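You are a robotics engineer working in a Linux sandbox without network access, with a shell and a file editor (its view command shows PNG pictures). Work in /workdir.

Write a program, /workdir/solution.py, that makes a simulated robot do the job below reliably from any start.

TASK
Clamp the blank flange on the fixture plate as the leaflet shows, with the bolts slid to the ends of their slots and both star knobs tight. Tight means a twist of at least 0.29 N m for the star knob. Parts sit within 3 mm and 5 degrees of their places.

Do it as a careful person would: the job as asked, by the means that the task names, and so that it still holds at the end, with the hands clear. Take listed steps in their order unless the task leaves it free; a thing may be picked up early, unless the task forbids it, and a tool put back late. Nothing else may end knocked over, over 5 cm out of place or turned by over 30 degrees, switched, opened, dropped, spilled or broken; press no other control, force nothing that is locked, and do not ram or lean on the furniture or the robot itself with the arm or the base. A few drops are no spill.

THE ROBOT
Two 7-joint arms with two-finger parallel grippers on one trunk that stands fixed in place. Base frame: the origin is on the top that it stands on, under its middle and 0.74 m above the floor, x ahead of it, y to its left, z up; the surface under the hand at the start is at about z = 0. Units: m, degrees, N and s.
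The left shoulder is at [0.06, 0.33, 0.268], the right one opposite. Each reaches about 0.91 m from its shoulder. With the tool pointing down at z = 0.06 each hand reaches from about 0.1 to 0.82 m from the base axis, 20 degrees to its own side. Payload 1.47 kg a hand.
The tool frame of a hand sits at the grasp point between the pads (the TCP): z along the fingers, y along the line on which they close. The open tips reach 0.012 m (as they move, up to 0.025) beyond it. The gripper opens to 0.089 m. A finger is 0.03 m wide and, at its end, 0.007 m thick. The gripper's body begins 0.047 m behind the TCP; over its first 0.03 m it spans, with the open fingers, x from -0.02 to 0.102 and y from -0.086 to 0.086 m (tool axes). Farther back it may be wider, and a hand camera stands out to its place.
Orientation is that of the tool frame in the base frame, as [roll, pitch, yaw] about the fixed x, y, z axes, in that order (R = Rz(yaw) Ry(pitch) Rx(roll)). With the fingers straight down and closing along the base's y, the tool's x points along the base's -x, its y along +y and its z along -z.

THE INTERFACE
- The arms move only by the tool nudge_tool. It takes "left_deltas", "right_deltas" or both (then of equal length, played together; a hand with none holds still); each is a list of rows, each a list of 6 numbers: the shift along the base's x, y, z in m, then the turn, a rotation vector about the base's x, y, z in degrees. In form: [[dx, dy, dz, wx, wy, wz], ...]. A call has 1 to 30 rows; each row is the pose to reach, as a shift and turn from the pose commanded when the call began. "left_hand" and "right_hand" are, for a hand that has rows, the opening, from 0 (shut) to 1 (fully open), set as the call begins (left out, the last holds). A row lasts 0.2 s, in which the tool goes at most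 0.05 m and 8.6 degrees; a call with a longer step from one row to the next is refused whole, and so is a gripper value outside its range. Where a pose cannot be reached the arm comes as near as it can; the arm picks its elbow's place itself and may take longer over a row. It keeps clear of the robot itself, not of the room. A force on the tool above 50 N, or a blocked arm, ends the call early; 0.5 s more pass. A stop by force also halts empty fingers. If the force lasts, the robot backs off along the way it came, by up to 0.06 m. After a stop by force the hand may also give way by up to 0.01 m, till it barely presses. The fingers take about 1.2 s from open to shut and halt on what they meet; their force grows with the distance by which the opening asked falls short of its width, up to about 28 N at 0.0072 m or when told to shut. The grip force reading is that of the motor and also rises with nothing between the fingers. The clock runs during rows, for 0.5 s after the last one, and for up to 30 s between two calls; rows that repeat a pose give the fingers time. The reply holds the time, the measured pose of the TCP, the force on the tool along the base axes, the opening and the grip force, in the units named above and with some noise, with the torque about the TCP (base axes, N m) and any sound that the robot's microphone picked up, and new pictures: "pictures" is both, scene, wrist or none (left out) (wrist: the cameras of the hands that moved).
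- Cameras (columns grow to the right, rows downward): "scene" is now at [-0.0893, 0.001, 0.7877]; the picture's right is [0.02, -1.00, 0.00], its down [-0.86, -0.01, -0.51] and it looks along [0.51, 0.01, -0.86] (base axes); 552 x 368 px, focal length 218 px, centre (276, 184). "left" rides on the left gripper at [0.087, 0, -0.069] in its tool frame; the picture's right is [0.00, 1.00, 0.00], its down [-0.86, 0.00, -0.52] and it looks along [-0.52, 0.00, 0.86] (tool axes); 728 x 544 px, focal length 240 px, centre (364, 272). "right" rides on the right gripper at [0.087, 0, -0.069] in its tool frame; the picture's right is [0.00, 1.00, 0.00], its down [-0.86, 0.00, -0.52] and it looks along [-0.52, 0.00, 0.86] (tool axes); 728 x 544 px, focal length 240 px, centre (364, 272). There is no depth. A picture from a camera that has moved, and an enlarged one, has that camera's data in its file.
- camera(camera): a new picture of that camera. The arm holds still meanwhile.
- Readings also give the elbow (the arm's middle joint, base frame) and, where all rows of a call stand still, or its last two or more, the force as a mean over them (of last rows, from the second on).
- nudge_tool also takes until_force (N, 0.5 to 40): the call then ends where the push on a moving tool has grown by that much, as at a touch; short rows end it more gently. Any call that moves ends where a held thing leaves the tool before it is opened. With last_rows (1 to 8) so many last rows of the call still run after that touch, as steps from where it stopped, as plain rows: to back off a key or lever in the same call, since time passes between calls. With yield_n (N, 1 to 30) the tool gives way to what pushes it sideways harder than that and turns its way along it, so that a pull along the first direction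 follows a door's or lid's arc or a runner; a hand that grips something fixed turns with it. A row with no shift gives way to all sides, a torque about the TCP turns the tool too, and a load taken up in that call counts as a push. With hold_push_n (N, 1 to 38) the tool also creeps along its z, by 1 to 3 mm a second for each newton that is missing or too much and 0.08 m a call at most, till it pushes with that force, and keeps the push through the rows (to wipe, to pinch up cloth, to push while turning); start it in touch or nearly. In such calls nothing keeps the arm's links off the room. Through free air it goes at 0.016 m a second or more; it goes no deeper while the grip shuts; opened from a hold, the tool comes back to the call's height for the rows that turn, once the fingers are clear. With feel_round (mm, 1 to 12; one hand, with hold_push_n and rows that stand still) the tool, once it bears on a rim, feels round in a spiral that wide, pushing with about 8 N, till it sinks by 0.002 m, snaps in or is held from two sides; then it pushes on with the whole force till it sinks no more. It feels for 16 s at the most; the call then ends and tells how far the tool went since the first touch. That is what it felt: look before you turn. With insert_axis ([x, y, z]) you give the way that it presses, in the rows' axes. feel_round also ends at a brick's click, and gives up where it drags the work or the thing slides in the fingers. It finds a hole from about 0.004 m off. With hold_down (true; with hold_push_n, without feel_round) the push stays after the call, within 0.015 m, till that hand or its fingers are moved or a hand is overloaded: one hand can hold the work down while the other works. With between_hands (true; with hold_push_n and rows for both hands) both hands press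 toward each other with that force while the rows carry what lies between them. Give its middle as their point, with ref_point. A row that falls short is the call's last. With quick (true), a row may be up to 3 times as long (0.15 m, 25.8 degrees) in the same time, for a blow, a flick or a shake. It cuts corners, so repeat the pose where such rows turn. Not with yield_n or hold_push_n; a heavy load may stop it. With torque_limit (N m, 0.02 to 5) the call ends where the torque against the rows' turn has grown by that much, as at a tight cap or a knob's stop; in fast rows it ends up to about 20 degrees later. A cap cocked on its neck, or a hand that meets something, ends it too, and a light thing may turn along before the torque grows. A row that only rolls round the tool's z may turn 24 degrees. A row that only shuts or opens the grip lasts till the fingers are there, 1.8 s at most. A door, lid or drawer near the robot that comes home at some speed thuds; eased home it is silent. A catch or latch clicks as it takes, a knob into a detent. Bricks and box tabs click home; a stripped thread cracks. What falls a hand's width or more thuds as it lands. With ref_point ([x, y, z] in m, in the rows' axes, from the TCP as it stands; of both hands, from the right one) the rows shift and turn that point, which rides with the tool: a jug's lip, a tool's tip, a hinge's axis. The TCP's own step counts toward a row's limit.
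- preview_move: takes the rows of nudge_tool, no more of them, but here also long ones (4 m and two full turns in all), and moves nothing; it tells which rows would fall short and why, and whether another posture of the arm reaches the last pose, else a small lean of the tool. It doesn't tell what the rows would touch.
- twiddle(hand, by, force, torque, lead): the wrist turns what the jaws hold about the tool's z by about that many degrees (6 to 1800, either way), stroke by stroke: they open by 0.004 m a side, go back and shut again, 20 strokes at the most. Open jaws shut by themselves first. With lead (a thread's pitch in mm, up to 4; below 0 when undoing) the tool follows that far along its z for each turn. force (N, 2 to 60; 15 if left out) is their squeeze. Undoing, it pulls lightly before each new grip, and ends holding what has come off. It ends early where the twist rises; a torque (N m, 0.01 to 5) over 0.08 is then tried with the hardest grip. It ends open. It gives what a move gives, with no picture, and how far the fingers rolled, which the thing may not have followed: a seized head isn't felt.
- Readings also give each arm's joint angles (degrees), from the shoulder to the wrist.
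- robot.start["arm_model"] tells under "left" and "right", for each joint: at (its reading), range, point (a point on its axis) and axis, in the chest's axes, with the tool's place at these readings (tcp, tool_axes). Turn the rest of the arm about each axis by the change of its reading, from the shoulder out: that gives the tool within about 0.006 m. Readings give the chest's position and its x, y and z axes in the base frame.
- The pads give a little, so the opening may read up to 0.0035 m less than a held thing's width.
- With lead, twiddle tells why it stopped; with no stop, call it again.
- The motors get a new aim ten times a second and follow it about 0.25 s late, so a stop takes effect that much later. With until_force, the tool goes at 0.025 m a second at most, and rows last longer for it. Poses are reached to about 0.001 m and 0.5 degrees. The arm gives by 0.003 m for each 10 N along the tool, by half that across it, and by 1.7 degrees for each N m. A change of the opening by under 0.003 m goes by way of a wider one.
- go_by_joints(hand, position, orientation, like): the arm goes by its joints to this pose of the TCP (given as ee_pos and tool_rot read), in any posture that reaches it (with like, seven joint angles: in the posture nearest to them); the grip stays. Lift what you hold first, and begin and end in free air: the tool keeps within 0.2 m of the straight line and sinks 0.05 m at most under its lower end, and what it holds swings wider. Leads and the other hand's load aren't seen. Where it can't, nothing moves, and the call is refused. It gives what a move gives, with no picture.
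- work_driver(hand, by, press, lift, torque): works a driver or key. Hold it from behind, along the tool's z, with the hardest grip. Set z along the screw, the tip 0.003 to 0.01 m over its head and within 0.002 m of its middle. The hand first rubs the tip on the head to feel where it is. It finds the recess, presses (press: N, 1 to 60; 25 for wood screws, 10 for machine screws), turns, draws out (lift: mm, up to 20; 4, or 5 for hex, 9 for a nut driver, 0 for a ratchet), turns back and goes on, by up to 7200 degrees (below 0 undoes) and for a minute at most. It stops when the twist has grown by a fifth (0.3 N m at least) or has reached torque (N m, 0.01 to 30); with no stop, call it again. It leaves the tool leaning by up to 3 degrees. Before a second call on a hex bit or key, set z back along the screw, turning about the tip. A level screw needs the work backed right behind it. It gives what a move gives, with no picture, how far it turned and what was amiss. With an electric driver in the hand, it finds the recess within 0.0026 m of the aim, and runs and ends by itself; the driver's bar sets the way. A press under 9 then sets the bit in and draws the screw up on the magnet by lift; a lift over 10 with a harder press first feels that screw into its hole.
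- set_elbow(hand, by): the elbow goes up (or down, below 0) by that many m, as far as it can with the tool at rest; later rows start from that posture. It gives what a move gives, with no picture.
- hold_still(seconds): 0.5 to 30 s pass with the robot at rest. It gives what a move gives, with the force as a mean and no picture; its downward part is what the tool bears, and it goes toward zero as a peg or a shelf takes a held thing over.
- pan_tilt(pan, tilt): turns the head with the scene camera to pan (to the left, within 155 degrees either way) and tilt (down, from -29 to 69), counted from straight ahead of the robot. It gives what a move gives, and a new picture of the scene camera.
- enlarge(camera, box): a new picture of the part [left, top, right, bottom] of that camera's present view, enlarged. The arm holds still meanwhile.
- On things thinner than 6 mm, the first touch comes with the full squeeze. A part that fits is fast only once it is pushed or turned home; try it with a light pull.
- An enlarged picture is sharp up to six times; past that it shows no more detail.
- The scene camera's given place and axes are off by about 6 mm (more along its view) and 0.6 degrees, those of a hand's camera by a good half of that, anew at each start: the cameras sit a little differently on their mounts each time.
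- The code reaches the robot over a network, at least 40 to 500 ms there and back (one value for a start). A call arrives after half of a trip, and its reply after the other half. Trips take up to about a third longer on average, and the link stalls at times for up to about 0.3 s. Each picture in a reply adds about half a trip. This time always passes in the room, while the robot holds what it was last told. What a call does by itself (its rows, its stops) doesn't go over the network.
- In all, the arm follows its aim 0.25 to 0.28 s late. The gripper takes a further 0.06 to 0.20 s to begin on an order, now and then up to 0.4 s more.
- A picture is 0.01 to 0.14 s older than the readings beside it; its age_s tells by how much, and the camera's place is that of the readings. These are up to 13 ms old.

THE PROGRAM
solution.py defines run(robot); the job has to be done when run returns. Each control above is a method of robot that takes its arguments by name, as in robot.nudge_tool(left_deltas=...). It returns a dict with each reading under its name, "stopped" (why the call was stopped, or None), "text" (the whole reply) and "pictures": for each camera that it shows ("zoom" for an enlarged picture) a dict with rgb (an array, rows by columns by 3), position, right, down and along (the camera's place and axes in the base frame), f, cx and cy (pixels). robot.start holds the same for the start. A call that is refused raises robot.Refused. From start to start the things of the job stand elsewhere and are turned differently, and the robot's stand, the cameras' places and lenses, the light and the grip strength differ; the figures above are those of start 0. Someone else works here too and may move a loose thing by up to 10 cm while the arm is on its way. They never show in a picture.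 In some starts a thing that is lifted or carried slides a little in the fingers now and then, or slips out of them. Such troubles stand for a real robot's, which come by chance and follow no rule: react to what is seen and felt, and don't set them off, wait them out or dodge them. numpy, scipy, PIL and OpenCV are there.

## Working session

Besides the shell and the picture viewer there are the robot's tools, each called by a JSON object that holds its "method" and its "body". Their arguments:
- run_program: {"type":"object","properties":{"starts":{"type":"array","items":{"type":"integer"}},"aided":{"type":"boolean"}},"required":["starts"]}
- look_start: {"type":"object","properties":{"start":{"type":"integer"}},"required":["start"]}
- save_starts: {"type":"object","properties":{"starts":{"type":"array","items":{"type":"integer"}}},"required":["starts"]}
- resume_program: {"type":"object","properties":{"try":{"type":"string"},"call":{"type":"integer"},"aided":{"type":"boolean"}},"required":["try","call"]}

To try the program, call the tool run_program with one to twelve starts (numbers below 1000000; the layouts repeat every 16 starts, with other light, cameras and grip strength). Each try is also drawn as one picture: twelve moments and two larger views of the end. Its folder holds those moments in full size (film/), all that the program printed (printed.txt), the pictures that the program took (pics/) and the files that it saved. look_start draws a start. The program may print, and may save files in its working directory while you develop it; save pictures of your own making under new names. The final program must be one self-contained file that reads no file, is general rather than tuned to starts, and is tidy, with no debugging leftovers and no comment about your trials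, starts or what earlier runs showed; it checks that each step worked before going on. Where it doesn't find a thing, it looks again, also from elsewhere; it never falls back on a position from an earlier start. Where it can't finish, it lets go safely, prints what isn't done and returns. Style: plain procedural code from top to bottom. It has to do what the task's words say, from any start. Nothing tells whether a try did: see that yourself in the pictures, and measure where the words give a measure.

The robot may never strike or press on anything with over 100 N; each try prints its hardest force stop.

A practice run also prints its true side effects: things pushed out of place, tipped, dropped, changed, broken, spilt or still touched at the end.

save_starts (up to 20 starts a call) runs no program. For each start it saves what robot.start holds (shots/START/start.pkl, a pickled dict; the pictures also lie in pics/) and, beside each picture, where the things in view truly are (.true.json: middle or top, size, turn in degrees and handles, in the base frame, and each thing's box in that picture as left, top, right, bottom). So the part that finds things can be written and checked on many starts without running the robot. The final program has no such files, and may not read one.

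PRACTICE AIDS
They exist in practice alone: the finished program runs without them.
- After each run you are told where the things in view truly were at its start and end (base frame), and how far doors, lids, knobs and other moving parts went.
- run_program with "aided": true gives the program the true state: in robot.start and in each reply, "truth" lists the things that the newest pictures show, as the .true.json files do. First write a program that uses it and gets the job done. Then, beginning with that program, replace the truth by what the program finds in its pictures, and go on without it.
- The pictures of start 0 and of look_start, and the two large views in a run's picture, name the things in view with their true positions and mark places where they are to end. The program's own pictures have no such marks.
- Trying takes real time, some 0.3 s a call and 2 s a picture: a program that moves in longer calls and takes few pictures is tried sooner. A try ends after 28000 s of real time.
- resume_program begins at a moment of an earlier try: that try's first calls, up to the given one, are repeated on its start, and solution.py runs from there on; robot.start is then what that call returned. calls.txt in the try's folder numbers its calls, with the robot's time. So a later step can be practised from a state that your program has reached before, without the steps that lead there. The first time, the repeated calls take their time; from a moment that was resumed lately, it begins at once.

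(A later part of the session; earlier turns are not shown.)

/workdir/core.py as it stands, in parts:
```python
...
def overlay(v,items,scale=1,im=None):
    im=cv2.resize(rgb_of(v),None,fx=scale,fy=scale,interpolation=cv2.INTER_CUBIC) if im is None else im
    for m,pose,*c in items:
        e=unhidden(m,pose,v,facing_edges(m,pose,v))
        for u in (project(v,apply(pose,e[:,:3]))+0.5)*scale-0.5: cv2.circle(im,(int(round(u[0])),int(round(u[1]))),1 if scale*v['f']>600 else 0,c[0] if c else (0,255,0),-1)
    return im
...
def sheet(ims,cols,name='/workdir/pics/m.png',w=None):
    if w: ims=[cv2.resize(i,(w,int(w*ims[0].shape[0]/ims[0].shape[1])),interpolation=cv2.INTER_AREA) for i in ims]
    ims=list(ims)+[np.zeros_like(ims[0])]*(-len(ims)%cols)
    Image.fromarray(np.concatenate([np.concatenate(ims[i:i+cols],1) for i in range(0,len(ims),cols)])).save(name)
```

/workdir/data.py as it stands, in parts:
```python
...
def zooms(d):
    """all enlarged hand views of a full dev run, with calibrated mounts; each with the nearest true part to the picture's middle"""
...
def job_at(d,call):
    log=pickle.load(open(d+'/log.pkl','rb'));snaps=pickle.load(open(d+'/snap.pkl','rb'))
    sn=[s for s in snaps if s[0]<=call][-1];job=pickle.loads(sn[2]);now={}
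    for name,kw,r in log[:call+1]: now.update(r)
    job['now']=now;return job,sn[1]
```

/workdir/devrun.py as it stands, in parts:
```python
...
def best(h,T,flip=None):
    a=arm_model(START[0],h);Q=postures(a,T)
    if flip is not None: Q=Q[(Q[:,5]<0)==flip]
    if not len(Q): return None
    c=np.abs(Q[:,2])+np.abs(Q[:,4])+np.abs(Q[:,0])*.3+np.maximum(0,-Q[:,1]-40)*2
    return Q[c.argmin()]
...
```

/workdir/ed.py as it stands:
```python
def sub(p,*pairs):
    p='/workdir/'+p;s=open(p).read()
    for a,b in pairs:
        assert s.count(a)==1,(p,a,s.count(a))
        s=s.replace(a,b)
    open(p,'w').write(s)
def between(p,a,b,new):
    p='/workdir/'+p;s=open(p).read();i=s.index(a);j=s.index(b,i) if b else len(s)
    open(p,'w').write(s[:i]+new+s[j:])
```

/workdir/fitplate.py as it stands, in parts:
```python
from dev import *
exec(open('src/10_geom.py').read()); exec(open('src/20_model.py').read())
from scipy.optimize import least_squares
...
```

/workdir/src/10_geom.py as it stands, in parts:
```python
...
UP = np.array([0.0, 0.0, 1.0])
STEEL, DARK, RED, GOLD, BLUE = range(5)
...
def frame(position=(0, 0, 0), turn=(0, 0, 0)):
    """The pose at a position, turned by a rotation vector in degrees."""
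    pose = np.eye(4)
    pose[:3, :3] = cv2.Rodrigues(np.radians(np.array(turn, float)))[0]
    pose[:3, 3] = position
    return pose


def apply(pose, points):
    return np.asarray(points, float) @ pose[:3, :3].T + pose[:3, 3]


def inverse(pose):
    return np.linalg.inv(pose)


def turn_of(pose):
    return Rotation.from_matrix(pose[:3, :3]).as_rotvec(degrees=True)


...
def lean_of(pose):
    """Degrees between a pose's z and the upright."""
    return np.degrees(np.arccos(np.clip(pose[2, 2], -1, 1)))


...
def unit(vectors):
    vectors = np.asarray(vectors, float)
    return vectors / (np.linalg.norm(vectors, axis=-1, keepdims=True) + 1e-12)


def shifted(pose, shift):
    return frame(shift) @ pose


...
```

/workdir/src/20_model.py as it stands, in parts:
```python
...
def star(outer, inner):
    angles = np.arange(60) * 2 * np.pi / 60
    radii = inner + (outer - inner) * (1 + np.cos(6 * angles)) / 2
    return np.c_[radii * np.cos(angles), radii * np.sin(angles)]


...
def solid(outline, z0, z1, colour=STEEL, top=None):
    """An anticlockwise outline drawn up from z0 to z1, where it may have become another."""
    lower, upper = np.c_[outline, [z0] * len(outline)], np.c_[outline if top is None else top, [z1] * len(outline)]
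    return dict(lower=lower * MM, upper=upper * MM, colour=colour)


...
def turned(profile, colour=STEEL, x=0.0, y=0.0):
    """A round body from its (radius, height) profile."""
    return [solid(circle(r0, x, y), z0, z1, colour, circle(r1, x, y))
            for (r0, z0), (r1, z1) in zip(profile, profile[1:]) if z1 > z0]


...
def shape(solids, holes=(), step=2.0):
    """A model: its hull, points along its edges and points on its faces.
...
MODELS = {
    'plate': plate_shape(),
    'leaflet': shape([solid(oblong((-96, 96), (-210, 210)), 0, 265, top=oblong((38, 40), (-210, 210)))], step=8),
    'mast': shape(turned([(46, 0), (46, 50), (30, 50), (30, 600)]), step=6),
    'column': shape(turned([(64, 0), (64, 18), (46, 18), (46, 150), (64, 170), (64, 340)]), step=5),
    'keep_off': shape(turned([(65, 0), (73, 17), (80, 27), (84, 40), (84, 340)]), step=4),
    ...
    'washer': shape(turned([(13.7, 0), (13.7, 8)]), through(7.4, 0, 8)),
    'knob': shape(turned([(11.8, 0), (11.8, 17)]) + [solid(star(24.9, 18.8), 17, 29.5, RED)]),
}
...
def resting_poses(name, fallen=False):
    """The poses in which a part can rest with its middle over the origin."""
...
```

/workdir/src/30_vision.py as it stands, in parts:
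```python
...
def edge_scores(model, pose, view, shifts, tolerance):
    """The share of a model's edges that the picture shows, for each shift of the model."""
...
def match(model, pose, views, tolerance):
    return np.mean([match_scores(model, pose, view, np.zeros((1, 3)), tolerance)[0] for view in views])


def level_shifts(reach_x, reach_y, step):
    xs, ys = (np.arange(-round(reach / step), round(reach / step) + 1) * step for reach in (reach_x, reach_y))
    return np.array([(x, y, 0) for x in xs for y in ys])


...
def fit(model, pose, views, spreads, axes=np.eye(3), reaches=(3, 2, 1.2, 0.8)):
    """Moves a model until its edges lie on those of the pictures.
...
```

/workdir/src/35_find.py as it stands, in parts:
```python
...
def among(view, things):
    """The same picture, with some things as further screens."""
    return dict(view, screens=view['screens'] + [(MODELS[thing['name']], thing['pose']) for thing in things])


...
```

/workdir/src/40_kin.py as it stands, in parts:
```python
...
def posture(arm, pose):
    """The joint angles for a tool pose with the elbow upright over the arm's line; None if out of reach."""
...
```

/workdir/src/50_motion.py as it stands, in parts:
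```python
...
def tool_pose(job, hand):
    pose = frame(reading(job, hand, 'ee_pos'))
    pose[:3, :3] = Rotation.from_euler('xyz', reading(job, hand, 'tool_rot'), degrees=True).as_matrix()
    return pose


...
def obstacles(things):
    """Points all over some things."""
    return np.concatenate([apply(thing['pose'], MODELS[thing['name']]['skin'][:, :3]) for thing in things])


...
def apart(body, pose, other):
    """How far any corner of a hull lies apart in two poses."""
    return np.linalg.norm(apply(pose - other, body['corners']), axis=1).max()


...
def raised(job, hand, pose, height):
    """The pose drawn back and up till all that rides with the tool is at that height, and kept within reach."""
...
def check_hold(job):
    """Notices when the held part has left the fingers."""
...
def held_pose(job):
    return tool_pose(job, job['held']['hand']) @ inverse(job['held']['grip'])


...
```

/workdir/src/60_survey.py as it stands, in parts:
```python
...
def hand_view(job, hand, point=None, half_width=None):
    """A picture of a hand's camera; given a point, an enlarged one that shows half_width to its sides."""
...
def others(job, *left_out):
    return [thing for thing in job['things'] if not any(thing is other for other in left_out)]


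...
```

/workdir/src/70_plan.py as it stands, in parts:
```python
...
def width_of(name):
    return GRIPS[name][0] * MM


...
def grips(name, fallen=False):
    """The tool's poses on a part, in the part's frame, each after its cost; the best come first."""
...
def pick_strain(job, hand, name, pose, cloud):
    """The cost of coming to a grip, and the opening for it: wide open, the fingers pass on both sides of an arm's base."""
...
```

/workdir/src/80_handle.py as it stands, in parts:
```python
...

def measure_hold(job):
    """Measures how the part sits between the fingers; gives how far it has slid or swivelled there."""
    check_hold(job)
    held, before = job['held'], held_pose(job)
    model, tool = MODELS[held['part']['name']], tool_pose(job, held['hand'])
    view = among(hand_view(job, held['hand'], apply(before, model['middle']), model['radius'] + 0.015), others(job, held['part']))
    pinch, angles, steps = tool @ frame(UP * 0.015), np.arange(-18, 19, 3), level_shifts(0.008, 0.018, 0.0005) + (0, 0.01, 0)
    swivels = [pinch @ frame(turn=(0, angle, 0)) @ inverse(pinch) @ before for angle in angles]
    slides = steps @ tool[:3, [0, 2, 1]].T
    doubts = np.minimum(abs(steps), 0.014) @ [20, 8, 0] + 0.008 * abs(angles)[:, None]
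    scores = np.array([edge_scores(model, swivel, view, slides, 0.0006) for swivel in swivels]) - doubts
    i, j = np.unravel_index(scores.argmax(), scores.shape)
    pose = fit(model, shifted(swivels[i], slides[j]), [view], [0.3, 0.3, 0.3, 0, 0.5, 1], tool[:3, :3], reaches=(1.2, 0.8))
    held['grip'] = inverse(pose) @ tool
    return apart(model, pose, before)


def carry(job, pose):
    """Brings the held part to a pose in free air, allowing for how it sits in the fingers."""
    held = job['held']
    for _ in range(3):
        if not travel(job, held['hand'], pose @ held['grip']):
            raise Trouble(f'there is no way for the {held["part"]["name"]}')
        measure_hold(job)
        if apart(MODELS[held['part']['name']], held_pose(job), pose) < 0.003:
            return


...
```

```bash
cd /workdir; for s in 272 274 278 280; do echo "#### $s"; sed -n '/=====/,$p' runs/023_start$s/debug.txt | grep -v -E "nudge row|try_step raises|push_to" | cut -c1-200 | head -64; done
```

```text
#### 272
[51] ===== bolt 1 t 98.8
[51] plan_step right cost 0.5 relay None open 0.026 at [ 0.3778 -0.2141  0.    ] pitch 0 yaw 75
[55] confirm True 1.23 moved [-0.5 -0.9 -0. ] err [0.3 0.  0. ] yaw 0.4 tilt 0.0/0
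[59] take width 0.0115 z 0.0755 F [ 0.8 -0.7 -0.9]
[61] measure_hold change [-0.3 -0.2  0.5] [ 0.  -0.3 -0. ] err [-0.5  0.1 -0.4] yaw 0.7 tilt 0.3/1
[65] DROPPED bolt [([0.362, -0.402, 0.039], 0, -164.0), ([0.415, -0.195, 0.009], 95, -40.0)]
[65] check_hold raises Trouble the bolt is not where it was
[72] detect nothing
[72] detect bolt(0.390,-0.225,95) 1.13
[72] find_again last [ 0.3993 -0.2013  0.0919]
[72] plan_step right cost 0.5 relay None open 0.026 at [ 0.3626 -0.4023  0.    ] pitch 0 yaw 75
[76] confirm True 1.29 moved [-0.7  0.7 -0. ] err [-0.1  0.3  0. ] yaw 0.0 tilt 0.0/0
[80] take width 0.0116 z 0.0751 F [0.  0.3 0.2]
[82] measure_hold change [-0.6 -0.2 -0. ] [ 0.  -0.1  0.1] err [-0.7  0.3 -0.3] yaw 0.3 tilt 0.5/0
[86] measure_hold change [-0.2 -0.1 -0. ] [ 0.  -0.1 -0.1] err [-0.4 -0.8 -0.5] yaw 0.0 tilt 0.2/0
[89] lower True off [ 0.9  1.  -0.2]
[96] confirm True 0.76 moved [-0.1 -0.5 -0. ] err [-0.4 -0.9 -0.3] yaw 0.9 tilt 0.2/0
[100] take width 0.0116 z 0.0871 F [-0.8 -0.5  0.5]
[100] take_in_place right cost 0.5
[107] measure_on_plate bolt score 0.49 [0.3396 0.1568 0.012 ] err [-0.4 -0.2 -0. ] yaw 0.5 tilt 0.0/0
[107] check_seat [-0.3 -0.1 -0. ]
[107] ===== bolt -1 t 235.5
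[107] plan_step left cost 20.3 relay None open 0.026 at [ 0.3895 -0.2248  0.0124] pitch 60 yaw -90
[116] confirm True 1.29 moved [ 0.5 -1.2  0. ] err [ 0.2 -1.4  0.1] yaw -0.4 tilt 94.9/95
[120] feel_down z 0.0293 F [ 0.1 -0.1  0.4] True
[121] take width 0.0115 z 0.0293 F [0.2 1.  0.8]
[123] measure_hold change [-1.   0.1 -1.6] [-0.   0.   0.2] err [1.  0.9 0.5] yaw 5.7 tilt 95.0/95
[127] measure_hold change [-0.  -0.3  0. ] [ 0.  -0.  -0.3] err [ 1.  -0.7  1.2] yaw -0.9 tilt 0.4/1
[133] lower True off [-1.1  0.7  1.1]
[140] measure_on_plate bolt score 0.44 [ 0.34   -0.0105  0.012 ] err [-0.   5.5 -0. ] yaw 0.5 tilt 0.0/0
[146] measure_on_plate bolt score 0.45 [ 0.3406 -0.0158  0.012 ] err [0.6 0.2 0. ] yaw -0.4 tilt 0.0/0
[146] check_seat [ 0.5  1.2 -0. ]
[146] ===== post 1 t 314.7
[146] plan_step left cost 0.4 relay None open 0.038 at [0.3681 0.2965 0.    ] pitch 0 yaw -45
[150] confirm True 1.52 moved [ 0.5  0.8 -0. ] err [-0.4  1.3 -0.3] yaw -0.5 tilt 0.0/0
[154] take width 0.0239 z 0.0415 F [-0.3  0.3  0.9]
[156] measure_hold change [-1.3 -0.3 -0. ] [-0.  -2.8 -0. ] err [-0.3  0.8 -0.5] yaw 0.3 tilt 2.9/1
[160] DROPPED post [([0.335, 0.335, 0.012], 90, 118.0), ([0.194, 0.296, 0.02], 0, -94.0)]
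[160] check_hold raises Trouble the post is not where it was
[168] detect post(0.339,0.328,0) 0.36
[173] detect post(0.352,0.344,90) 0.73
[173] find_again last [0.3802 0.2953 0.0889]
[173] plan_step left cost 5.6 relay None open 0.038 at [0.194  0.2954 0.    ] pitch 20 yaw -90
[178] confirm True 1.29 moved [-0.7  0.3  0. ] err [-0.7 -0.3 -0.3] yaw -0.2 tilt 0.0/0
[182] take width 0.024 z 0.0409 F [-0.1  1.5 -0.4]
[184] measure_hold change [-0.4 -0.2  0. ] [-0.   0.   0.1] err [-1.8  0.2 -0.4] yaw -0.1 tilt 0.1/0
[188] measure_hold change [ 1.3 -0.2 -0.5] [-0.  3.  0.] err [ 0.4  0.9 -0.9] yaw 0.0 tilt 2.7/0
[192]    stop nudge_tool {'hold_push_n': 7, 'feel_round': 4, 'insert_axis': [0, 0, -1]} stopped in row 3 (left hand): it sank and bears again, or is held from two sides; the commanded pose is now the 
[192] lower True off [0.3 0.7 0.7]
[195] measure_on_plate post score 0.00 [0.3403 0.1987 0.022 ] err [ 0.3  0.7 -0.4] yaw 0.4 tilt 0.0/0
[201] measure_on_plate post score 0.88 [0.3404 0.1985 0.022 ] err [ 0.4  0.5 -0.4] yaw 0.2 tilt 0.0/0
[201] check_seat [ 0.5  0.5 -0. ]
[201] ===== post -1 t 443.0
[201] plan_step right cost 30.0 relay None open 0.038 at [0.3522 0.3443 0.0116] pitch 30 yaw -180
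[204] take raises Trouble the right arm does not reach the post
[204] plan_step raises Stuck there is no way to grip the post
[204] fit_part raises Stuck there is no way to grip the post
#### 274
[51] ===== bolt 1 t 86.0
[51] plan_step left cost 3.0 relay None open 0.026 at [ 0.4267 -0.1679  0.    ] pitch 10 yaw 105
[59] confirm True 1.09 moved [ 0.2  0.7 -0. ] err [-0.1  0.8  0. ] yaw 0.3 tilt 0.0/0
[63] take width 0.0117 z 0.0748 F [0.7 0.5 0.9]
[65] measure_hold change [ 0.1 -0.2 -0.4] [0.  0.2 0.5] err [-0.1  0.2  0.9] yaw -0.6 tilt 0.3/0
[69] DROPPED bolt [([0.402, -0.157, 0.009], 95, -110.0), ([0.148, -0.194, 0.039], 0, -84.0)]
[69] check_hold raises Trouble the bolt is not where it was
[70] find_again raises Trouble the left arm finds no way to its side
[70] plan_step right cost 9.6 relay None open 0.026 at [ 0.1482 -0.1943  0.    ] pitch 20 yaw -75
[71] take raises Trouble the left arm finds no way to its side
[71] plan_step right cost 9.6 relay None open 0.026 at [ 0.1482 -0.1943  0.    ] pitch 20 yaw -75
[72] take raises Trouble the left arm finds no way to its side
[72] plan_step right cost 9.6 relay None open 0.026 at [ 0.1482 -0.1943  0.    ] pitch 20 yaw -75
[73] take raises Trouble the left arm finds no way to its side
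[73] plan_step right cost 9.6 relay None open 0.026 at [ 0.1482 -0.1943  0.    ] pitch 20 yaw -75
[74] take raises Trouble the left arm finds no way to its side
[74] plan_step right cost 9.6 relay None open 0.026 at [ 0.1482 -0.1943  0.    ] pitch 20 yaw -75
[75] take raises Trouble the left arm finds no way to its side
[75] plan_step right cost 9.6 relay None open 0.026 at [ 0.1482 -0.1943  0.    ] pitch 20 yaw -75
[76] take raises Trouble the left arm finds no way to its side
[76] plan_step right cost 9.6 relay None open 0.026 at [ 0.1482 -0.1943  0.    ] pitch 20 yaw -75
[77] take raises Trouble the left arm finds no way to its side
[77] plan_step right cost 9.6 relay None open 0.026 at [ 0.1482 -0.1943  0.    ] pitch 20 yaw -75
[78] take raises Trouble the left arm finds no way to its side
[78] plan_step right cost 9.6 relay None open 0.026 at [ 0.1482 -0.1943  0.    ] pitch 20 yaw -75
[79] take raises Trouble the left arm finds no way to its side
[79] plan_step right cost 9.6 relay None open 0.026 at [ 0.1482 -0.1943  0.    ] pitch 20 yaw -75
[80] take raises Trouble the left arm finds no way to its side
[80] fit_part raises Stuck the bolt does not come into its place
#### 278
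[50] ===== bolt 1 t 84.6
[50] plan_step right cost 0.6 relay None open 0.026 at [0.2392 0.0252 0.    ] pitch 0 yaw 75
[54] confirm True 1.31 moved [ 0.1 -0.3 -0. ] err [ 0.2 -0.1  0. ] yaw 1.1 tilt 0.0/0
[58] take width 0.0118 z 0.0745 F [-0.6 -0.3  0.3]
[60] measure_hold change [-0.1 -0.1  0.6] [ 0.  -0.1  0. ] err [-0.5 -0.1 -0.2] yaw 1.4 tilt 0.2/1
[64] DROPPED bolt [([0.149, -0.199, 0.039], 0, 57.0), ([0.237, 0.006, 0.009], 95, -96.0)]
[64] check_hold raises Trouble the bolt is not where it was
[71] detect nothing
[71] detect bolt(0.241,0.044,95) 0.97
[71] find_again last [0.237  0.0512 0.0955]
[71] plan_step right cost 3.8 relay None open 0.026 at [ 0.1498 -0.1996  0.    ] pitch 20 yaw -90
[75] confirm True 1.21 moved [-0.3  0.3 -0. ] err [ 0.5 -0.2  0. ] yaw 0.8 tilt 0.0/0
[79] take width 0.0115 z 0.0752 F [ 0.  -0.4  0.1]
[81] measure_hold change [-0.3 -0.1  0.6] [ 0.  -0.3  0.1] err [-0.5  0.3  0. ] yaw 1.1 tilt 0.3/0
[85] measure_hold change [ 0.  -0.1 -0. ] [ 0.   0.1 -0.1] err [0.3 0.2 0.2] yaw 1.2 tilt 0.2/1
[88] lower True off [ 0.4  0.  -0.4]
[95] confirm True 0.83 moved [ 0.3 -1.  -0. ] err [ 0.5 -0.8 -0.5] yaw -0.8 tilt 0.3/0
[99] take width 0.0116 z 0.087 F [ 1.  -0.7  0.3]
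[99] take_in_place right cost 0.5
[105] measure_on_plate bolt score 0.55 [0.34   0.1579 0.012 ] err [-0.  -0.1 -0. ] yaw 0.4 tilt 0.0/0
[105] check_seat [-0.1  0.9 -0. ]
[105] ===== bolt -1 t 213.4
[105] plan_step right cost 6.6 relay True open 0.042 at [ 0.226  -0.1236  0.    ] pitch 0 yaw 30
[110] confirm True 1.45 moved [-0.   0.1  0. ] err [0.  0.5 0. ] yaw -0.2 tilt 0.0/0
[114] feel_down z 0.0243 F [-0.1  0.7  0.2] True
[115] take width 0.0279 z 0.0252 F [-0.3  0.9  2.6]
[117] measure_hold change [0.  0.  0.1] [0.  0.1 0. ] err [0.  0.3 0.2] yaw -0.0 tilt 0.1/0
[122] DROPPED washer [([0.478, -0.235, 0.004], 0, 49.0), ([0.396, -0.029, 0.038], 0, 52.0)]
[122] check_hold raises Trouble the washer is not where it was
[129] detect nothing
[129] detect washer(0.477,-0.222,90) 0.52
[135] find_again last [ 0.3964 -0.029   0.1343]
[135] plan_step raises Stuck there is no way to grip the bolt
[135] fit_part raises Stuck there is no way to grip the bolt
#### 280
[51] ===== bolt 1 t 86.0
[51] plan_step left cost 1.8 relay None open 0.026 at [ 0.4044 -0.0519  0.    ] pitch 0 yaw -75
[59] confirm True 1.01 moved [-0.8 -0.1 -0. ] err [-0.4 -0.1  0. ] yaw 0.4 tilt 0.0/0
[63] take width 0.0113 z 0.0757 F [ 0.7  0.7 -0.3]
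[65] measure_hold change [ 0.1 -0.2 -0.4] [ 0.  -0.  -0.1] err [-0.5 -0.2  0.4] yaw 0.5 tilt 0.1/1
[69] DROPPED bolt [([0.094, 0.073, 0.039], 0, 107.0), ([0.374, -0.062, 0.009], 95, -167.0)]
[69] check_hold raises Trouble the bolt is not where it was
[76] detect nothing
[76] detect bolt(0.411,-0.053,95) 1.03
[76] find_again last [ 0.4286 -0.0603  0.0952]
[76] plan_step left cost 1.5 relay None open 0.026 at [ 0.0936  0.0734 -0.    ] pitch 0 yaw -75
[80] confirm True 1.20 moved [-0.1  0.5 -0. ] err [-0.6  0.9 -0. ] yaw -0.1 tilt 0.0/0
[84] take width 0.0114 z 0.0752 F [-0.1 -0.3 -0.9]
[86] measure_hold change [-0.7 -0.2  0. ] [ 0.  -0.2 -0.1] err [-0.6  0.9 -0.2] yaw -0.2 tilt 0.3/1
[90] measure_hold change [-0.  -0.2  0. ] [ 0.  -0.  -0.1] err [-0.   0.1 -0.2] yaw -0.1 tilt 0.1/0
[93] lower True off [0.5 0.5 0. ]
[100] confirm False 0.58 moved [0. 0. 0.] err [-1.7  1.1  0.3] yaw -0.8 tilt 0.3/0
[100] take raises Trouble the bolt is not where it was
[100] take_in_place raises Trouble the bolt is not where it was
[107] detect nothing
[107] detect nothing
[107] find_again last [0.3015 0.207  0.0123]
[107] plan_step left cost 6.4 relay True open 0.059 at [ 0.2417 -0.0967 -0.    ] pitch 0 yaw -60
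[111] confirm True 1.22 moved [-0.8  0.7 -0. ] err [-0.1  1.  -0.3] yaw -0.6 tilt 0.0/0
[115] take width 0.0452 z 0.0377 F [ 0.1 -0.3  0.6]
[117] measure_hold change [-0.5 -0.1  1.5] [-0.   0.1  0.1] err [-1.1  1.1 -2.9] yaw 0.2 tilt 0.1/0
[121] measure_hold change [ 0. -0.  0.] [-0.   0.1 -0. ] err [-0.3  0.8 -1.5] yaw -0.2 tilt 0.2/0
[124] plan_step left cost 6.6 relay True open 0.059 at [ 0.3831 -0.1313 -0.    ] pitch 0 yaw -60
[129] confirm True 1.16 moved [ 0.1  0.7 -0. ] err [ 0.2  0.4 -0.3] yaw 0.4 tilt 0.0/0
[133] take width 0.0448 z 0.0375 F [ 0.3 -0.1 -0.7]
[135] measure_hold change [ 0.7 -0.   0. ] [-0.   3.1  0. ] err [ 0.7 -0.3  0.5] yaw 0.0 tilt 3.0/0
[137] measure_hold change [ 0.  -0.   0.1] [-0.   0.   0.2] err [ 0.6 -0.5  0.2] yaw -0.1 tilt 0.1/3
[140] plan_step left cost 6.6 relay True open 0.059 at [ 0.3799 -0.1601  0.    ] pitch 0 yaw -60
[144] confirm True 1.22 moved [-1.6  0.7 -0. ] err [-0.6  0.6 -0.2] yaw -0.5 tilt 0.0/0
[148] take width 0.0443 z 0.0369 F [-1.  -0.3 -1. ]
[150] measure_hold change [-1.  -0.1  1. ] [-0.   0.1  0.1] err [-0.3  1.8 -1.4] yaw -0.3 tilt 0.2/0
[152] measure_hold change [ 0. -0.  0.] [-0.   0.1 -0. ] err [-0.9  1.  -1.3] yaw 0.0 tilt 0.2/0
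[155] plan_step left cost 6.6 relay True open 0.059 at [ 0.3799 -0.1601  0.    ] pitch 0 yaw -60
[159] confirm True 1.21 moved [ 0.1 -1.1 -0. ] err [ 0.  -0.1 -0.2] yaw -0.4 tilt 0.0/0
[163] take width 0.0444 z 0.0367 F [0.4 0.4 1.1]
[165] measure_hold change [ 1.2 -0.   0. ] [-0.   3.   0.1] err [ 0.2  0.6 -0.5] yaw -0.4 tilt 2.7/0
[167] measure_hold change [-0. -0.  0.] [0. 0. 0.] err [-0.1 -0.5 -0.1] yaw -0.1 tilt 0.3/3
[170] plan_step left cost 6.6 relay True open 0.059 at [ 0.3799 -0.1601  0.    ] pitch 0 yaw -60
[174] confirm True 1.22 moved [-0.7  0.1 -0. ] err [ 0.2  0.  -0.2] yaw -0.3 tilt 0.0/0
[178] take width 0.0447 z 0.037 F [-1.4 -0.3 -0.7]
[180] measure_hold change [ 1.1 -0.  -0.1] [-0.   3.1  0. ] err [ 0.1 -0.2  0.4] yaw -0.0 tilt 2.8/0
[182] measure_hold change [-0. -0.  0.] [-0.   0.1  0.2] err [ 0.8 -0.1 -0.1] yaw -0.1 tilt 0.1/3
[185] plan_step left cost 6.6 relay True open 0.059 at [ 0.3799 -0.1601  0.    ] pitch 0 yaw -60
[189] confirm True 1.20 moved [ 0.5  0.9 -0. ] err [ 0.4 -0.1 -0.2] yaw 0.0 tilt 0.0/0
[193] take width 0.0448 z 0.0382 F [-0.2  0.1  0.7]
[195] measure_hold change [ 1.1 -0.  -0.1] [ 0.   3.1 -0.2] err [ 0.3 -0.6 -0.3] yaw -0.2 tilt 3.4/0
[197] measure_hold change [-0.  -0.1 -0. ] [-0.   0.1 -0.1] err [ 1.  -0.5  1.1] yaw -0.1 tilt 0.2/3
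[200] plan_step left cost 6.6 relay True open 0.059 at [ 0.3799 -0.1601  0.    ] pitch 0 yaw -60
[204] confirm True 1.20 moved [-0.4  0.9 -0. ] err [-0.5 -0.1 -0.2] yaw -0.8 tilt 0.0/0
[208] take width 0.0443 z 0.0372 F [ 0.3 -0.5 -0.3]
[210] measure_hold change [-1.  -0.1  1. ] [-0.   0.1 -0.1] err [-0.7  1.4 -2.1] yaw -0.3 tilt 0.4/0
[212] measure_hold change [-0.  -0.1 -0. ] [-0.   0.1  0. ] err [-0.8  1.2 -1.7] yaw -0.1 tilt 0.3/1
[215] plan_step left cost 6.6 relay True open 0.059 at [ 0.3799 -0.1601  0.    ] pitch 0 yaw -60
[219] confirm True 1.21 moved [ 0.7 -0.7 -0. ] err [-0.4  0.2 -0.2] yaw -0.7 tilt 0.0/0
[223] take width 0.0449 z 0.0376 F [0.1 0.9 0. ]
[225] measure_hold change [ 1.1 -0.  -0. ] [-0.   3.   0.2] err [ 0.3 -0.2 -0.1] yaw 0.2 tilt 3.3/0
[227] measure_hold change [-0. -0. -0.] [-0.   0.1  0.1] err [-0.8 -0.4  0.5] yaw -0.2 tilt 0.2/3
[230] plan_step left cost 6.6 relay True open 0.059 at [ 0.3799 -0.1601  0.    ] pitch 0 yaw -60
[234] confirm True 1.20 moved [-0.5  1.1 -0. ] err [ 0.5 -0.  -0.2] yaw -0.2 tilt 0.0/0
```

```bash
cd /workdir && cat > t30.py <<'E'
from data import *
job,_=job_at('runs/023_start274',70)
print(job['now']['left_joint angles'],job['now']['left_ee_pos'],job['now']['left_tool_rot'],job['arms']['left']['limits'].T)
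here=tool_pose(job,'left');job['held']=None
for h in (0.095,0.125,0.16,0.22,0.3): p=raised(job,'left',here,h);print(h,p[:3,3],posture(job['arms']['left'],p))
job['things']=[t for t in job['things'] if t['name'] in('mast','column')];job['parked']=set()
for name in ('bolt','post'):
  for r in (0.2,0.3,0.4,0.5,0.6):
    out=[]
    for yaw in range(0,360,45):
        pose=frame((0.06+r,0.33,0),UP*yaw)@resting_poses(name,True)[0]
        part=dict(name=name,pose=pose);best=(np.inf,)
        cloud=obstacles(job['things']+[part])
        for c,g in grips(name,True):
            p=pose@g
            if abs(p[2,1])>0.15 or 180-lean_of(g)>62 or c>best[0]:continue
            k=c+pick_strain(job,'left',name,p,cloud)[0]
            if k<best[0]:best=(k,round(180-lean_of(g)))
        out.append(f'{yaw}:{best[0]:.1f}/{best[1:]}')
    print(name,r,' '.join(out))
E
OMP_NUM_THREADS=1 python3 t30.py
cat > t31.py <<'E'
from data import *
ims=[]
for d in ('runs/022_start259','runs/022_start271','runs/022_start269'):
    for z in zooms(d):
        if z['name']=='knob' and z['kind']=='held' and len(ims)<4:
            v=z['load']();ims.append(overlay(v,[(MODELS['knob'],z['pose'])],1));print(z['file'],z['tilt'])
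sheet(ims,2)
E
OMP_NUM_THREADS=1 python3 t31.py
```

```text
[120.7, 40.7, -72.7, 132.7, -34.7, -18.7, 75.2] [0.4043, -0.1535, 0.1501] [179.5, -51.5, -32.7] [[-175. -116. -175.   -3. -175.  -95. -175.]
 [ 175.  118.  175.  181.  175.  178.  175.]]
0.095 [ 0.4043 -0.1535  0.1501] None
0.125 [ 0.4034 -0.1529  0.1523] None
0.16 [ 0.3893 -0.1436  0.1873] [  55.3552    7.8892    0.      126.3752 -101.6778   17.4273  116.7493]
0.22 [ 0.3651 -0.1277  0.2473] [ 56.9271  -3.6831   0.     132.4615 -83.4304  18.3704  98.6846]
0.3 [ 0.3329 -0.1065  0.3273] [ 61.5753 -17.7152   0.     136.4225 -59.8828  25.3421  76.187 ]
bolt 0.2 0:12.0/(60,) 45:12.1/(60,) 90:12.1/(60,) 135:inf/() 180:inf/() 225:inf/() 270:12.1/(60,) 315:12.1/(60,)
bolt 0.3 0:12.0/(60,) 45:12.1/(60,) 90:10.7/(45,) 135:11.1/(45,) 180:inf/() 225:11.1/(45,) 270:10.7/(45,) 315:12.1/(60,)
bolt 0.4 0:12.2/(60,) 45:11.1/(45,) 90:10.7/(45,) 135:10.7/(45,) 180:inf/() 225:10.7/(45,) 270:10.7/(45,) 315:11.1/(45,)
bolt 0.5 0:inf/() 45:13.0/(60,) 90:10.6/(45,) 135:10.7/(45,) 180:inf/() 225:10.7/(45,) 270:10.6/(45,) 315:13.0/(60,)
bolt 0.6 0:inf/() 45:inf/() 90:11.6/(45,) 135:10.6/(45,) 180:inf/() 225:10.6/(45,) 270:11.6/(45,) 315:inf/()
post 0.2 0:9.2/(60,) 45:9.3/(60,) 90:7.9/(45,) 135:inf/() 180:inf/() 225:inf/() 270:7.9/(45,) 315:9.3/(60,)
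post 0.3 0:9.2/(60,) 45:7.9/(45,) 90:6.0/(30,) 135:8.7/(45,) 180:inf/() 225:8.7/(45,) 270:6.0/(30,) 315:7.9/(45,)
post 0.4 0:9.2/(60,) 45:6.8/(30,) 90:6.0/(30,) 135:7.5/(30,) 180:inf/() 225:7.5/(30,) 270:6.0/(30,) 315:6.8/(30,)
post 0.5 0:10.1/(60,) 45:9.1/(45,) 90:6.1/(30,) 135:6.0/(30,) 180:inf/() 225:6.0/(30,) 270:6.1/(30,) 315:9.1/(45,)
post 0.6 0:inf/() 45:inf/() 90:7.1/(30,) 135:6.0/(30,) 180:inf/() 225:6.0/(30,) 270:7.1/(30,) 315:inf/()
runs/022_start259/pics/306_zoom.png 1
runs/022_start259/pics/403_zoom.png 0
runs/022_start271/pics/312_zoom.png 1
runs/022_start271/pics/394_zoom.png 1
```

View /workdir/pics/m.png

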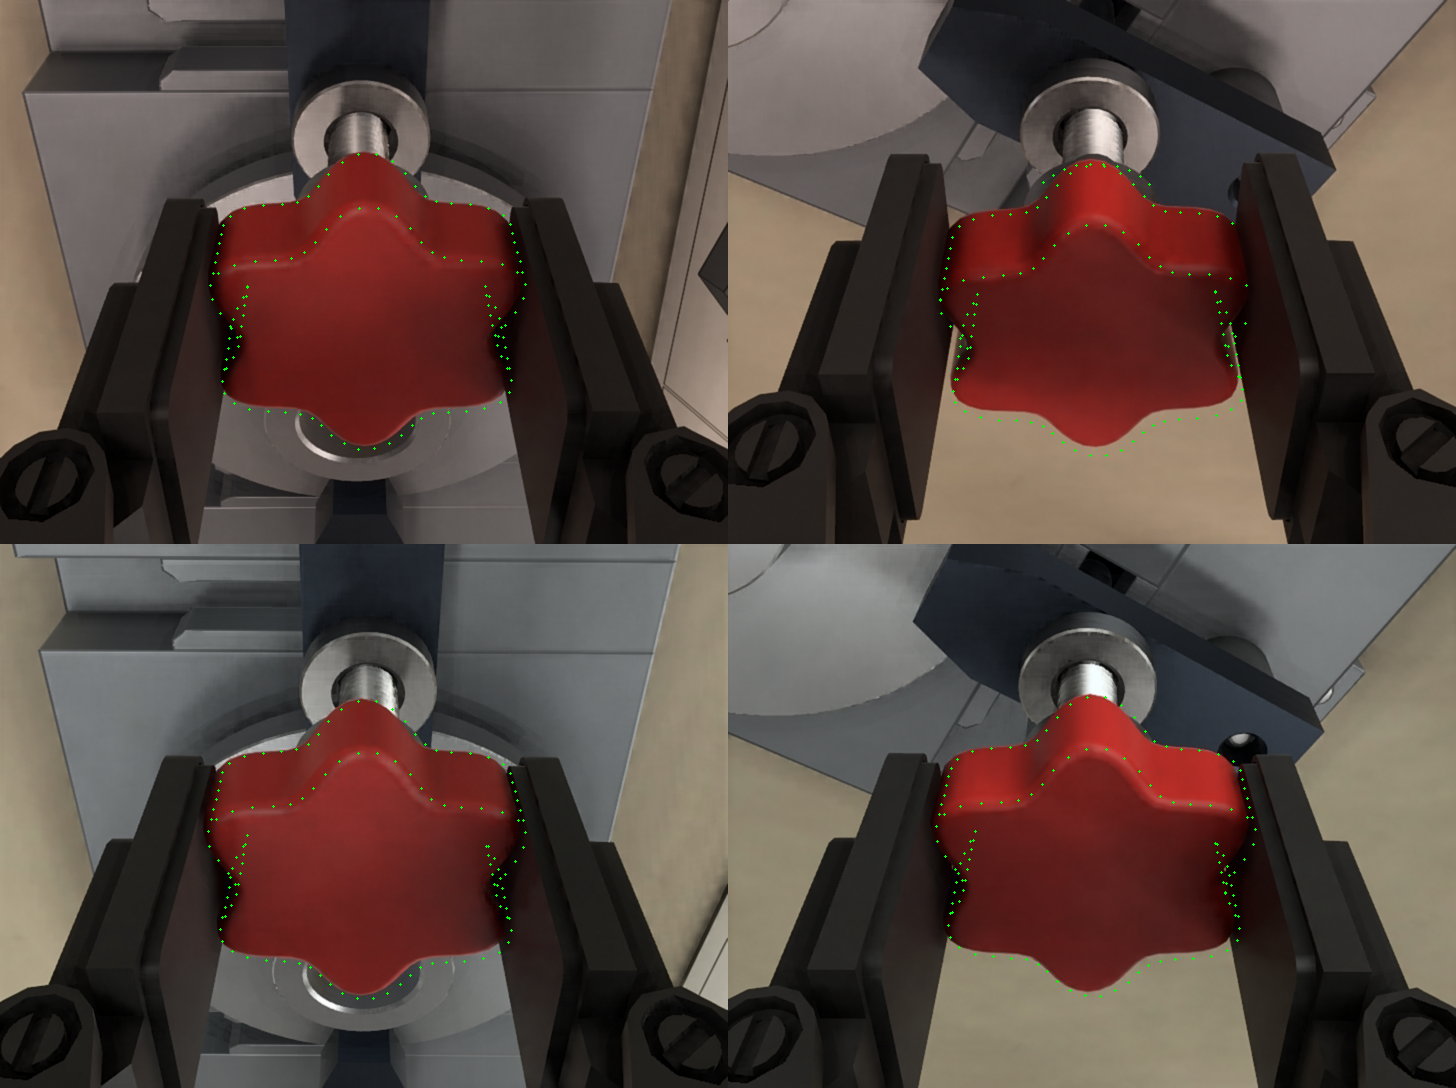

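```bash
cd /workdir && python3 - <<'E'
from ed import *
between('src/80_handle.py','def measure_hold(job):','def carry(job','''def measure_hold(job):
    """Measures how the part sits between the fingers; gives how far it has slid or swivelled there."""
    check_hold(job)
    held, before = job['held'], held_pose(job)
    model, tool = MODELS[held['part']['name']], tool_pose(job, held['hand'])
    view = among(hand_view(job, held['hand'], apply(before, model['middle']), model['radius'] + 0.015), others(job, held['part']))
    pinch, angles = tool @ frame(UP * 0.015), np.arange(-18, 19, 3)
    swivels = [pinch @ frame(turn=(0, angle, 0)) @ inverse(pinch) @ before for angle in angles]
    aside = unit(np.cross(UP, tool[:3, 1]))
    axes = np.c_[aside, tool[:3, 1], np.cross(aside, tool[:3, 1])]
    steps = level_shifts(0.006, 0.018, 0.0005) + (0, 0.01, 0)
    slides = steps @ axes[:, [0, 2, 1]].T
    doubts = np.minimum(abs(steps), 0.012) @ [40, 8, 0] + 0.015 * abs(angles)[:, None]
    scores = np.array([edge_scores(model, swivel, view, slides, 0.0006) for swivel in swivels]) - doubts
    i, j = np.unravel_index(scores.argmax(), scores.shape)
    pose = fit(model, shifted(swivels[i], slides[j]), [view], [0.3, 0.3, 0.3, 0, 0.5, 1], axes, reaches=(1.2, 0.8))
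    held['grip'] = inverse(pose) @ tool
    return apart(model, pose, before)


''')
E
cat > t32.py <<'E'
from data import *
import core
def samples(names):
    out=[]
    for d in sorted(glob.glob('runs/019_*')+glob.glob('runs/022_*')):
        for z in zooms(d):
            if z['kind']=='held' and z['name'] in names and z['tilt']<2: out.append(z)
    return out
def trial(z,v,slide=0,rng=np.random.default_rng(0)):
    h=v['hand'];tool=z['tool']
    now={h+'_ee_pos':tool[:3,3],h+'_tool_rot':Rotation.from_matrix(tool[:3,:3]).as_euler('xyz',degrees=True),h+'_gripper_width':width_of(z['name'])}
    part=dict(name=z['name'],pose=z['pose'])
    job=dict(z['job'],now=now,things=z['things'],held=dict(part=part,hand=h,grip=inverse(shifted(z['pose'],UP*slide))@tool))
    core.hand_view=lambda *a,**k:v
    measure_hold(job);p=held_pose(job);m=MODELS[z['name']]['middle']
    return np.r_[tool[:3,:3].T@(apply(p,m)-apply(z['pose'],m))*1000,turn_of(inverse(tool)@p@inverse(z['pose'])@tool)[1]]
if __name__=='__main__':
    Z=samples(['knob']);V=[z['load']() for z in Z];print(len(Z))
    for o,i,z0,z1,sh in ((24.9,18.8,17,29.5,0),(24.9,18.8,17,29.2,0.4),(24.9,18.8,17.3,29.2,0.7),(24.7,18.7,17.3,29.2,0.3),(24.6,18.6,17.3,29.3,0),(24.7,18.8,17.3,29.4,0.6)):
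        MODELS['knob']=shape(turned([(11.8,0),(11.8,17)])+[solid(star(o,i),z0,z1,RED,star(o-sh,i-sh))])
        E=np.array([trial(z,v) for z,v in zip(Z,V)])
        print(o,i,z0,z1,sh,'mean',E.mean(0).round(2),'std',E.std(0).round(2),'max',abs(E).max(0).round(1),'match %.2f'%np.mean([match(MODELS['knob'],fit(MODELS['knob'],z['pose'],[v],[.5,.5,.5,0,0,1],reaches=(1.2,.8)),[dict(v,table=None)],0.0004) for z,v in zip(Z,V)]))
E
OMP_NUM_THREADS=1 python3 t32.py
```

```text
20
24.9 18.8 17 29.5 0 mean [-0.14 -0.06  0.56  0.22] std [0.35 0.1  0.54 0.65] max [1.  0.2 1.6 3. ] match 0.53
24.9 18.8 17 29.2 0.4 mean [-0.04 -0.05  0.09  0.06] std [0.17 0.11 0.42 0.08] max [0.5 0.2 1.  0.2] match 0.61
24.9 18.8 17.3 29.2 0.7 mean [ 0.02 -0.05 -0.03  0.02] std [0.05 0.07 0.51 0.07] max [0.1 0.2 1.  0.2] match 0.62
24.7 18.7 17.3 29.2 0.3 mean [ 0.05 -0.06  0.11 -0.04] std [0.06 0.1  0.45 0.08] max [0.2 0.2 1.1 0.3] match 0.61
24.6 18.6 17.3 29.3 0 mean [ 0.05 -0.07  0.34 -0.06] std [0.04 0.12 0.52 0.09] max [0.1 0.2 1.5 0.2] match 0.61
24.7 18.8 17.3 29.4 0.6 mean [ 0.02 -0.05  0.13  0.01] std [0.06 0.06 0.46 0.05] max [0.1 0.2 1.1 0.1] match 0.61
```

```bash
cd /workdir && python3 - <<'E'
from ed import *
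sub('src/20_model.py',("shape(turned([(11.8, 0), (11.8, 17)]) + [solid(star(24.9, 18.8), 17, 29.5, RED)])","shape(turned([(11.8, 0), (11.8, 17.3)]) + [solid(star(24.9, 18.8), 17.3, 29.2, RED, star(24.2, 18.1))])"))
E
cat > t33.py <<'E'
from t32 import *
for n in ('bolt','post','plug','flange','strap','washer'):
    Z=samples([n])[:16];V=[z['load']() for z in Z]
    for slide in (0,0.004,0.02):
        E=np.array([trial(z,v,slide) for z,v in zip(Z,V)])
        print(n,len(Z),slide,'mean',E.mean(0).round(2),'std',E.std(0).round(2),'max',abs(E).max(0).round(1))
E
OMP_NUM_THREADS=1 python3 t33.py
```

```text
bolt 16 0 mean [ 0.03  0.02  0.21 -0.05] std [0.11 0.26 0.42 0.16] max [0.4 0.4 1.  0.4]
bolt 16 0.004 mean [ 0.05  0.02  0.16 -0.06] std [0.11 0.26 0.47 0.16] max [0.4 0.4 1.  0.4]
bolt 16 0.02 mean [ 0.05  0.02  0.13 -0.06] std [0.11 0.26 0.42 0.16] max [0.3 0.4 1.  0.4]
post 16 0 mean [-0.12 -0.02  0.5  -0.35] std [0.13 0.16 0.53 0.95] max [0.5 0.3 1.9 2.9]
post 16 0.004 mean [-0.09 -0.02  0.47 -0.36] std [0.07 0.16 0.56 0.96] max [0.2 0.3 1.9 2.9]
post 16 0.02 mean [-0.63 -0.02 -0.93  0.  ] std [2.42 0.16 4.26 0.04] max [10.   0.3 17.3  0.1]
plug 10 0 mean [-0.16 -0.01  0.33 -0.02] std [0.33 0.15 0.55 0.07] max [0.9 0.3 0.9 0.1]
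plug 10 0.004 mean [-0.17 -0.01  0.33 -0.02] std [0.33 0.15 0.55 0.07] max [0.9 0.3 0.9 0.1]
plug 10 0.02 mean [ 0.01 -0.02 -0.16 -0.94] std [0.18 0.14 0.88 1.33] max [0.3 0.3 1.5 3.1]
flange 11 0 mean [-0.23  0.02  0.34 -0.13] std [0.3  0.22 0.25 0.27] max [0.5 0.4 0.7 0.5]
flange 11 0.004 mean [-0.22  0.02  0.34 -0.13] std [0.3  0.22 0.25 0.27] max [0.5 0.4 0.7 0.5]
flange 11 0.02 mean [-0.19  0.03  0.4  -0.25] std [0.3  0.23 0.23 0.17] max [0.5 0.4 0.7 0.5]
strap 16 0 mean [-0.05 -0.03  0.21 -0.03] std [0.24 0.25 0.43 0.14] max [0.6 0.5 0.9 0.4]
strap 16 0.004 mean [-0.04 -0.03  0.19 -0.02] std [0.23 0.25 0.47 0.14] max [0.6 0.5 0.9 0.4]
strap 16 0.02 mean [-0.07 -0.04  0.24 -0.04] std [0.25 0.25 0.5  0.14] max [0.6 0.5 0.9 0.4]
washer 16 0 mean [-0.    0.   -0.08  0.03] std [0.1  0.15 0.77 0.04] max [0.3 0.3 1.5 0.1]
washer 16 0.004 mean [-0.    0.   -0.08  0.03] std [0.1  0.15 0.77 0.04] max [0.3 0.3 1.5 0.1]
washer 16 0.02 mean [-0.04  0.01 -0.04  0.03] std [0.18 0.15 0.78 0.04] max [0.7 0.3 1.5 0.1]
```

```bash
cd /workdir && cat > t34.py <<'E'
from t32 import *
Z=samples(['post']);V=[z['load']() for z in Z];print(len(Z))
sheet([overlay(v,[(MODELS['post'],fit(MODELS['post'],z['pose'],[v],[.5,.5,.5,0,0,1],reaches=(1.2,.8)))]) for z,v in list(zip(Z,V))[:2]],2)
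for r,z0,z1,sh,rp,zp,ps in ((11.7,12,32,0,3.9,39.3,0),(11.7,12.4,31.7,0.3,3.9,39.3,0),(11.8,12.4,31.8,0.5,3.9,39.3,0.4),(11.7,12.4,32,0,3.9,39.6,0.5),(11.6,12,32,0,3.9,38.8,0),(11.8,12.5,31.5,0,3.9,39,0),(11.9,12.4,32,0.7,4,40,1)):
    MODELS['post']=shape(turned([(5.8,0),(5.8,z0),(r,z0),(r-sh,z1),(rp,z1),(rp-ps,zp)]))
    E=np.array([trial(z,v) for z,v in zip(Z,V)])
    print(r,z0,z1,sh,rp,zp,ps,'mean',E.mean(0).round(2),'std',E.std(0).round(2),'max',abs(E).max(0).round(1),'match %.2f'%np.mean([match(MODELS['post'],fit(MODELS['post'],z['pose'],[v],[.5,.5,.5,0,0,1],reaches=(1.2,.8)),[dict(v,table=None)],0.0004) for z,v in zip(Z,V)]))
E
OMP_NUM_THREADS=1 python3 t34.py
```

```text
21
11.7 12 32 0 3.9 39.3 0 mean [-0.08 -0.06  0.54 -0.28] std [0.16 0.17 0.54 0.84] max [0.5 0.4 1.9 2.9] match 0.49
11.7 12.4 31.7 0.3 3.9 39.3 0 mean [-0.03 -0.04  0.5  -0.3 ] std [0.14 0.15 0.55 0.83] max [0.4 0.3 2.  2.9] match 0.48
11.8 12.4 31.8 0.5 3.9 39.3 0.4 mean [-0.06 -0.03  0.37 -0.57] std [0.16 0.14 0.57 1.15] max [0.4 0.3 2.  3. ] match 0.48
11.7 12.4 32 0 3.9 39.6 0.5 mean [-0.01 -0.06  0.52 -0.11] std [0.14 0.14 0.56 0.62] max [0.4 0.3 2.  2.9] match 0.46
11.6 12 32 0 3.9 38.8 0 mean [-0.04 -0.05  0.47  0.01] std [0.12 0.18 0.56 0.03] max [0.5 0.4 2.  0.1] match 0.52
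11.8 12.5 31.5 0 3.9 39 0 mean [-0.   -0.06  0.4  -0.02] std [0.08 0.17 0.54 0.04] max [0.3 0.3 2.  0.1] match 0.50
11.9 12.4 32 0.7 4 40 1 mean [ 0.03 -0.01  0.22 -0.18] std [0.14 0.14 0.61 0.63] max [0.5 0.3 1.6 3. ] match 0.48
```

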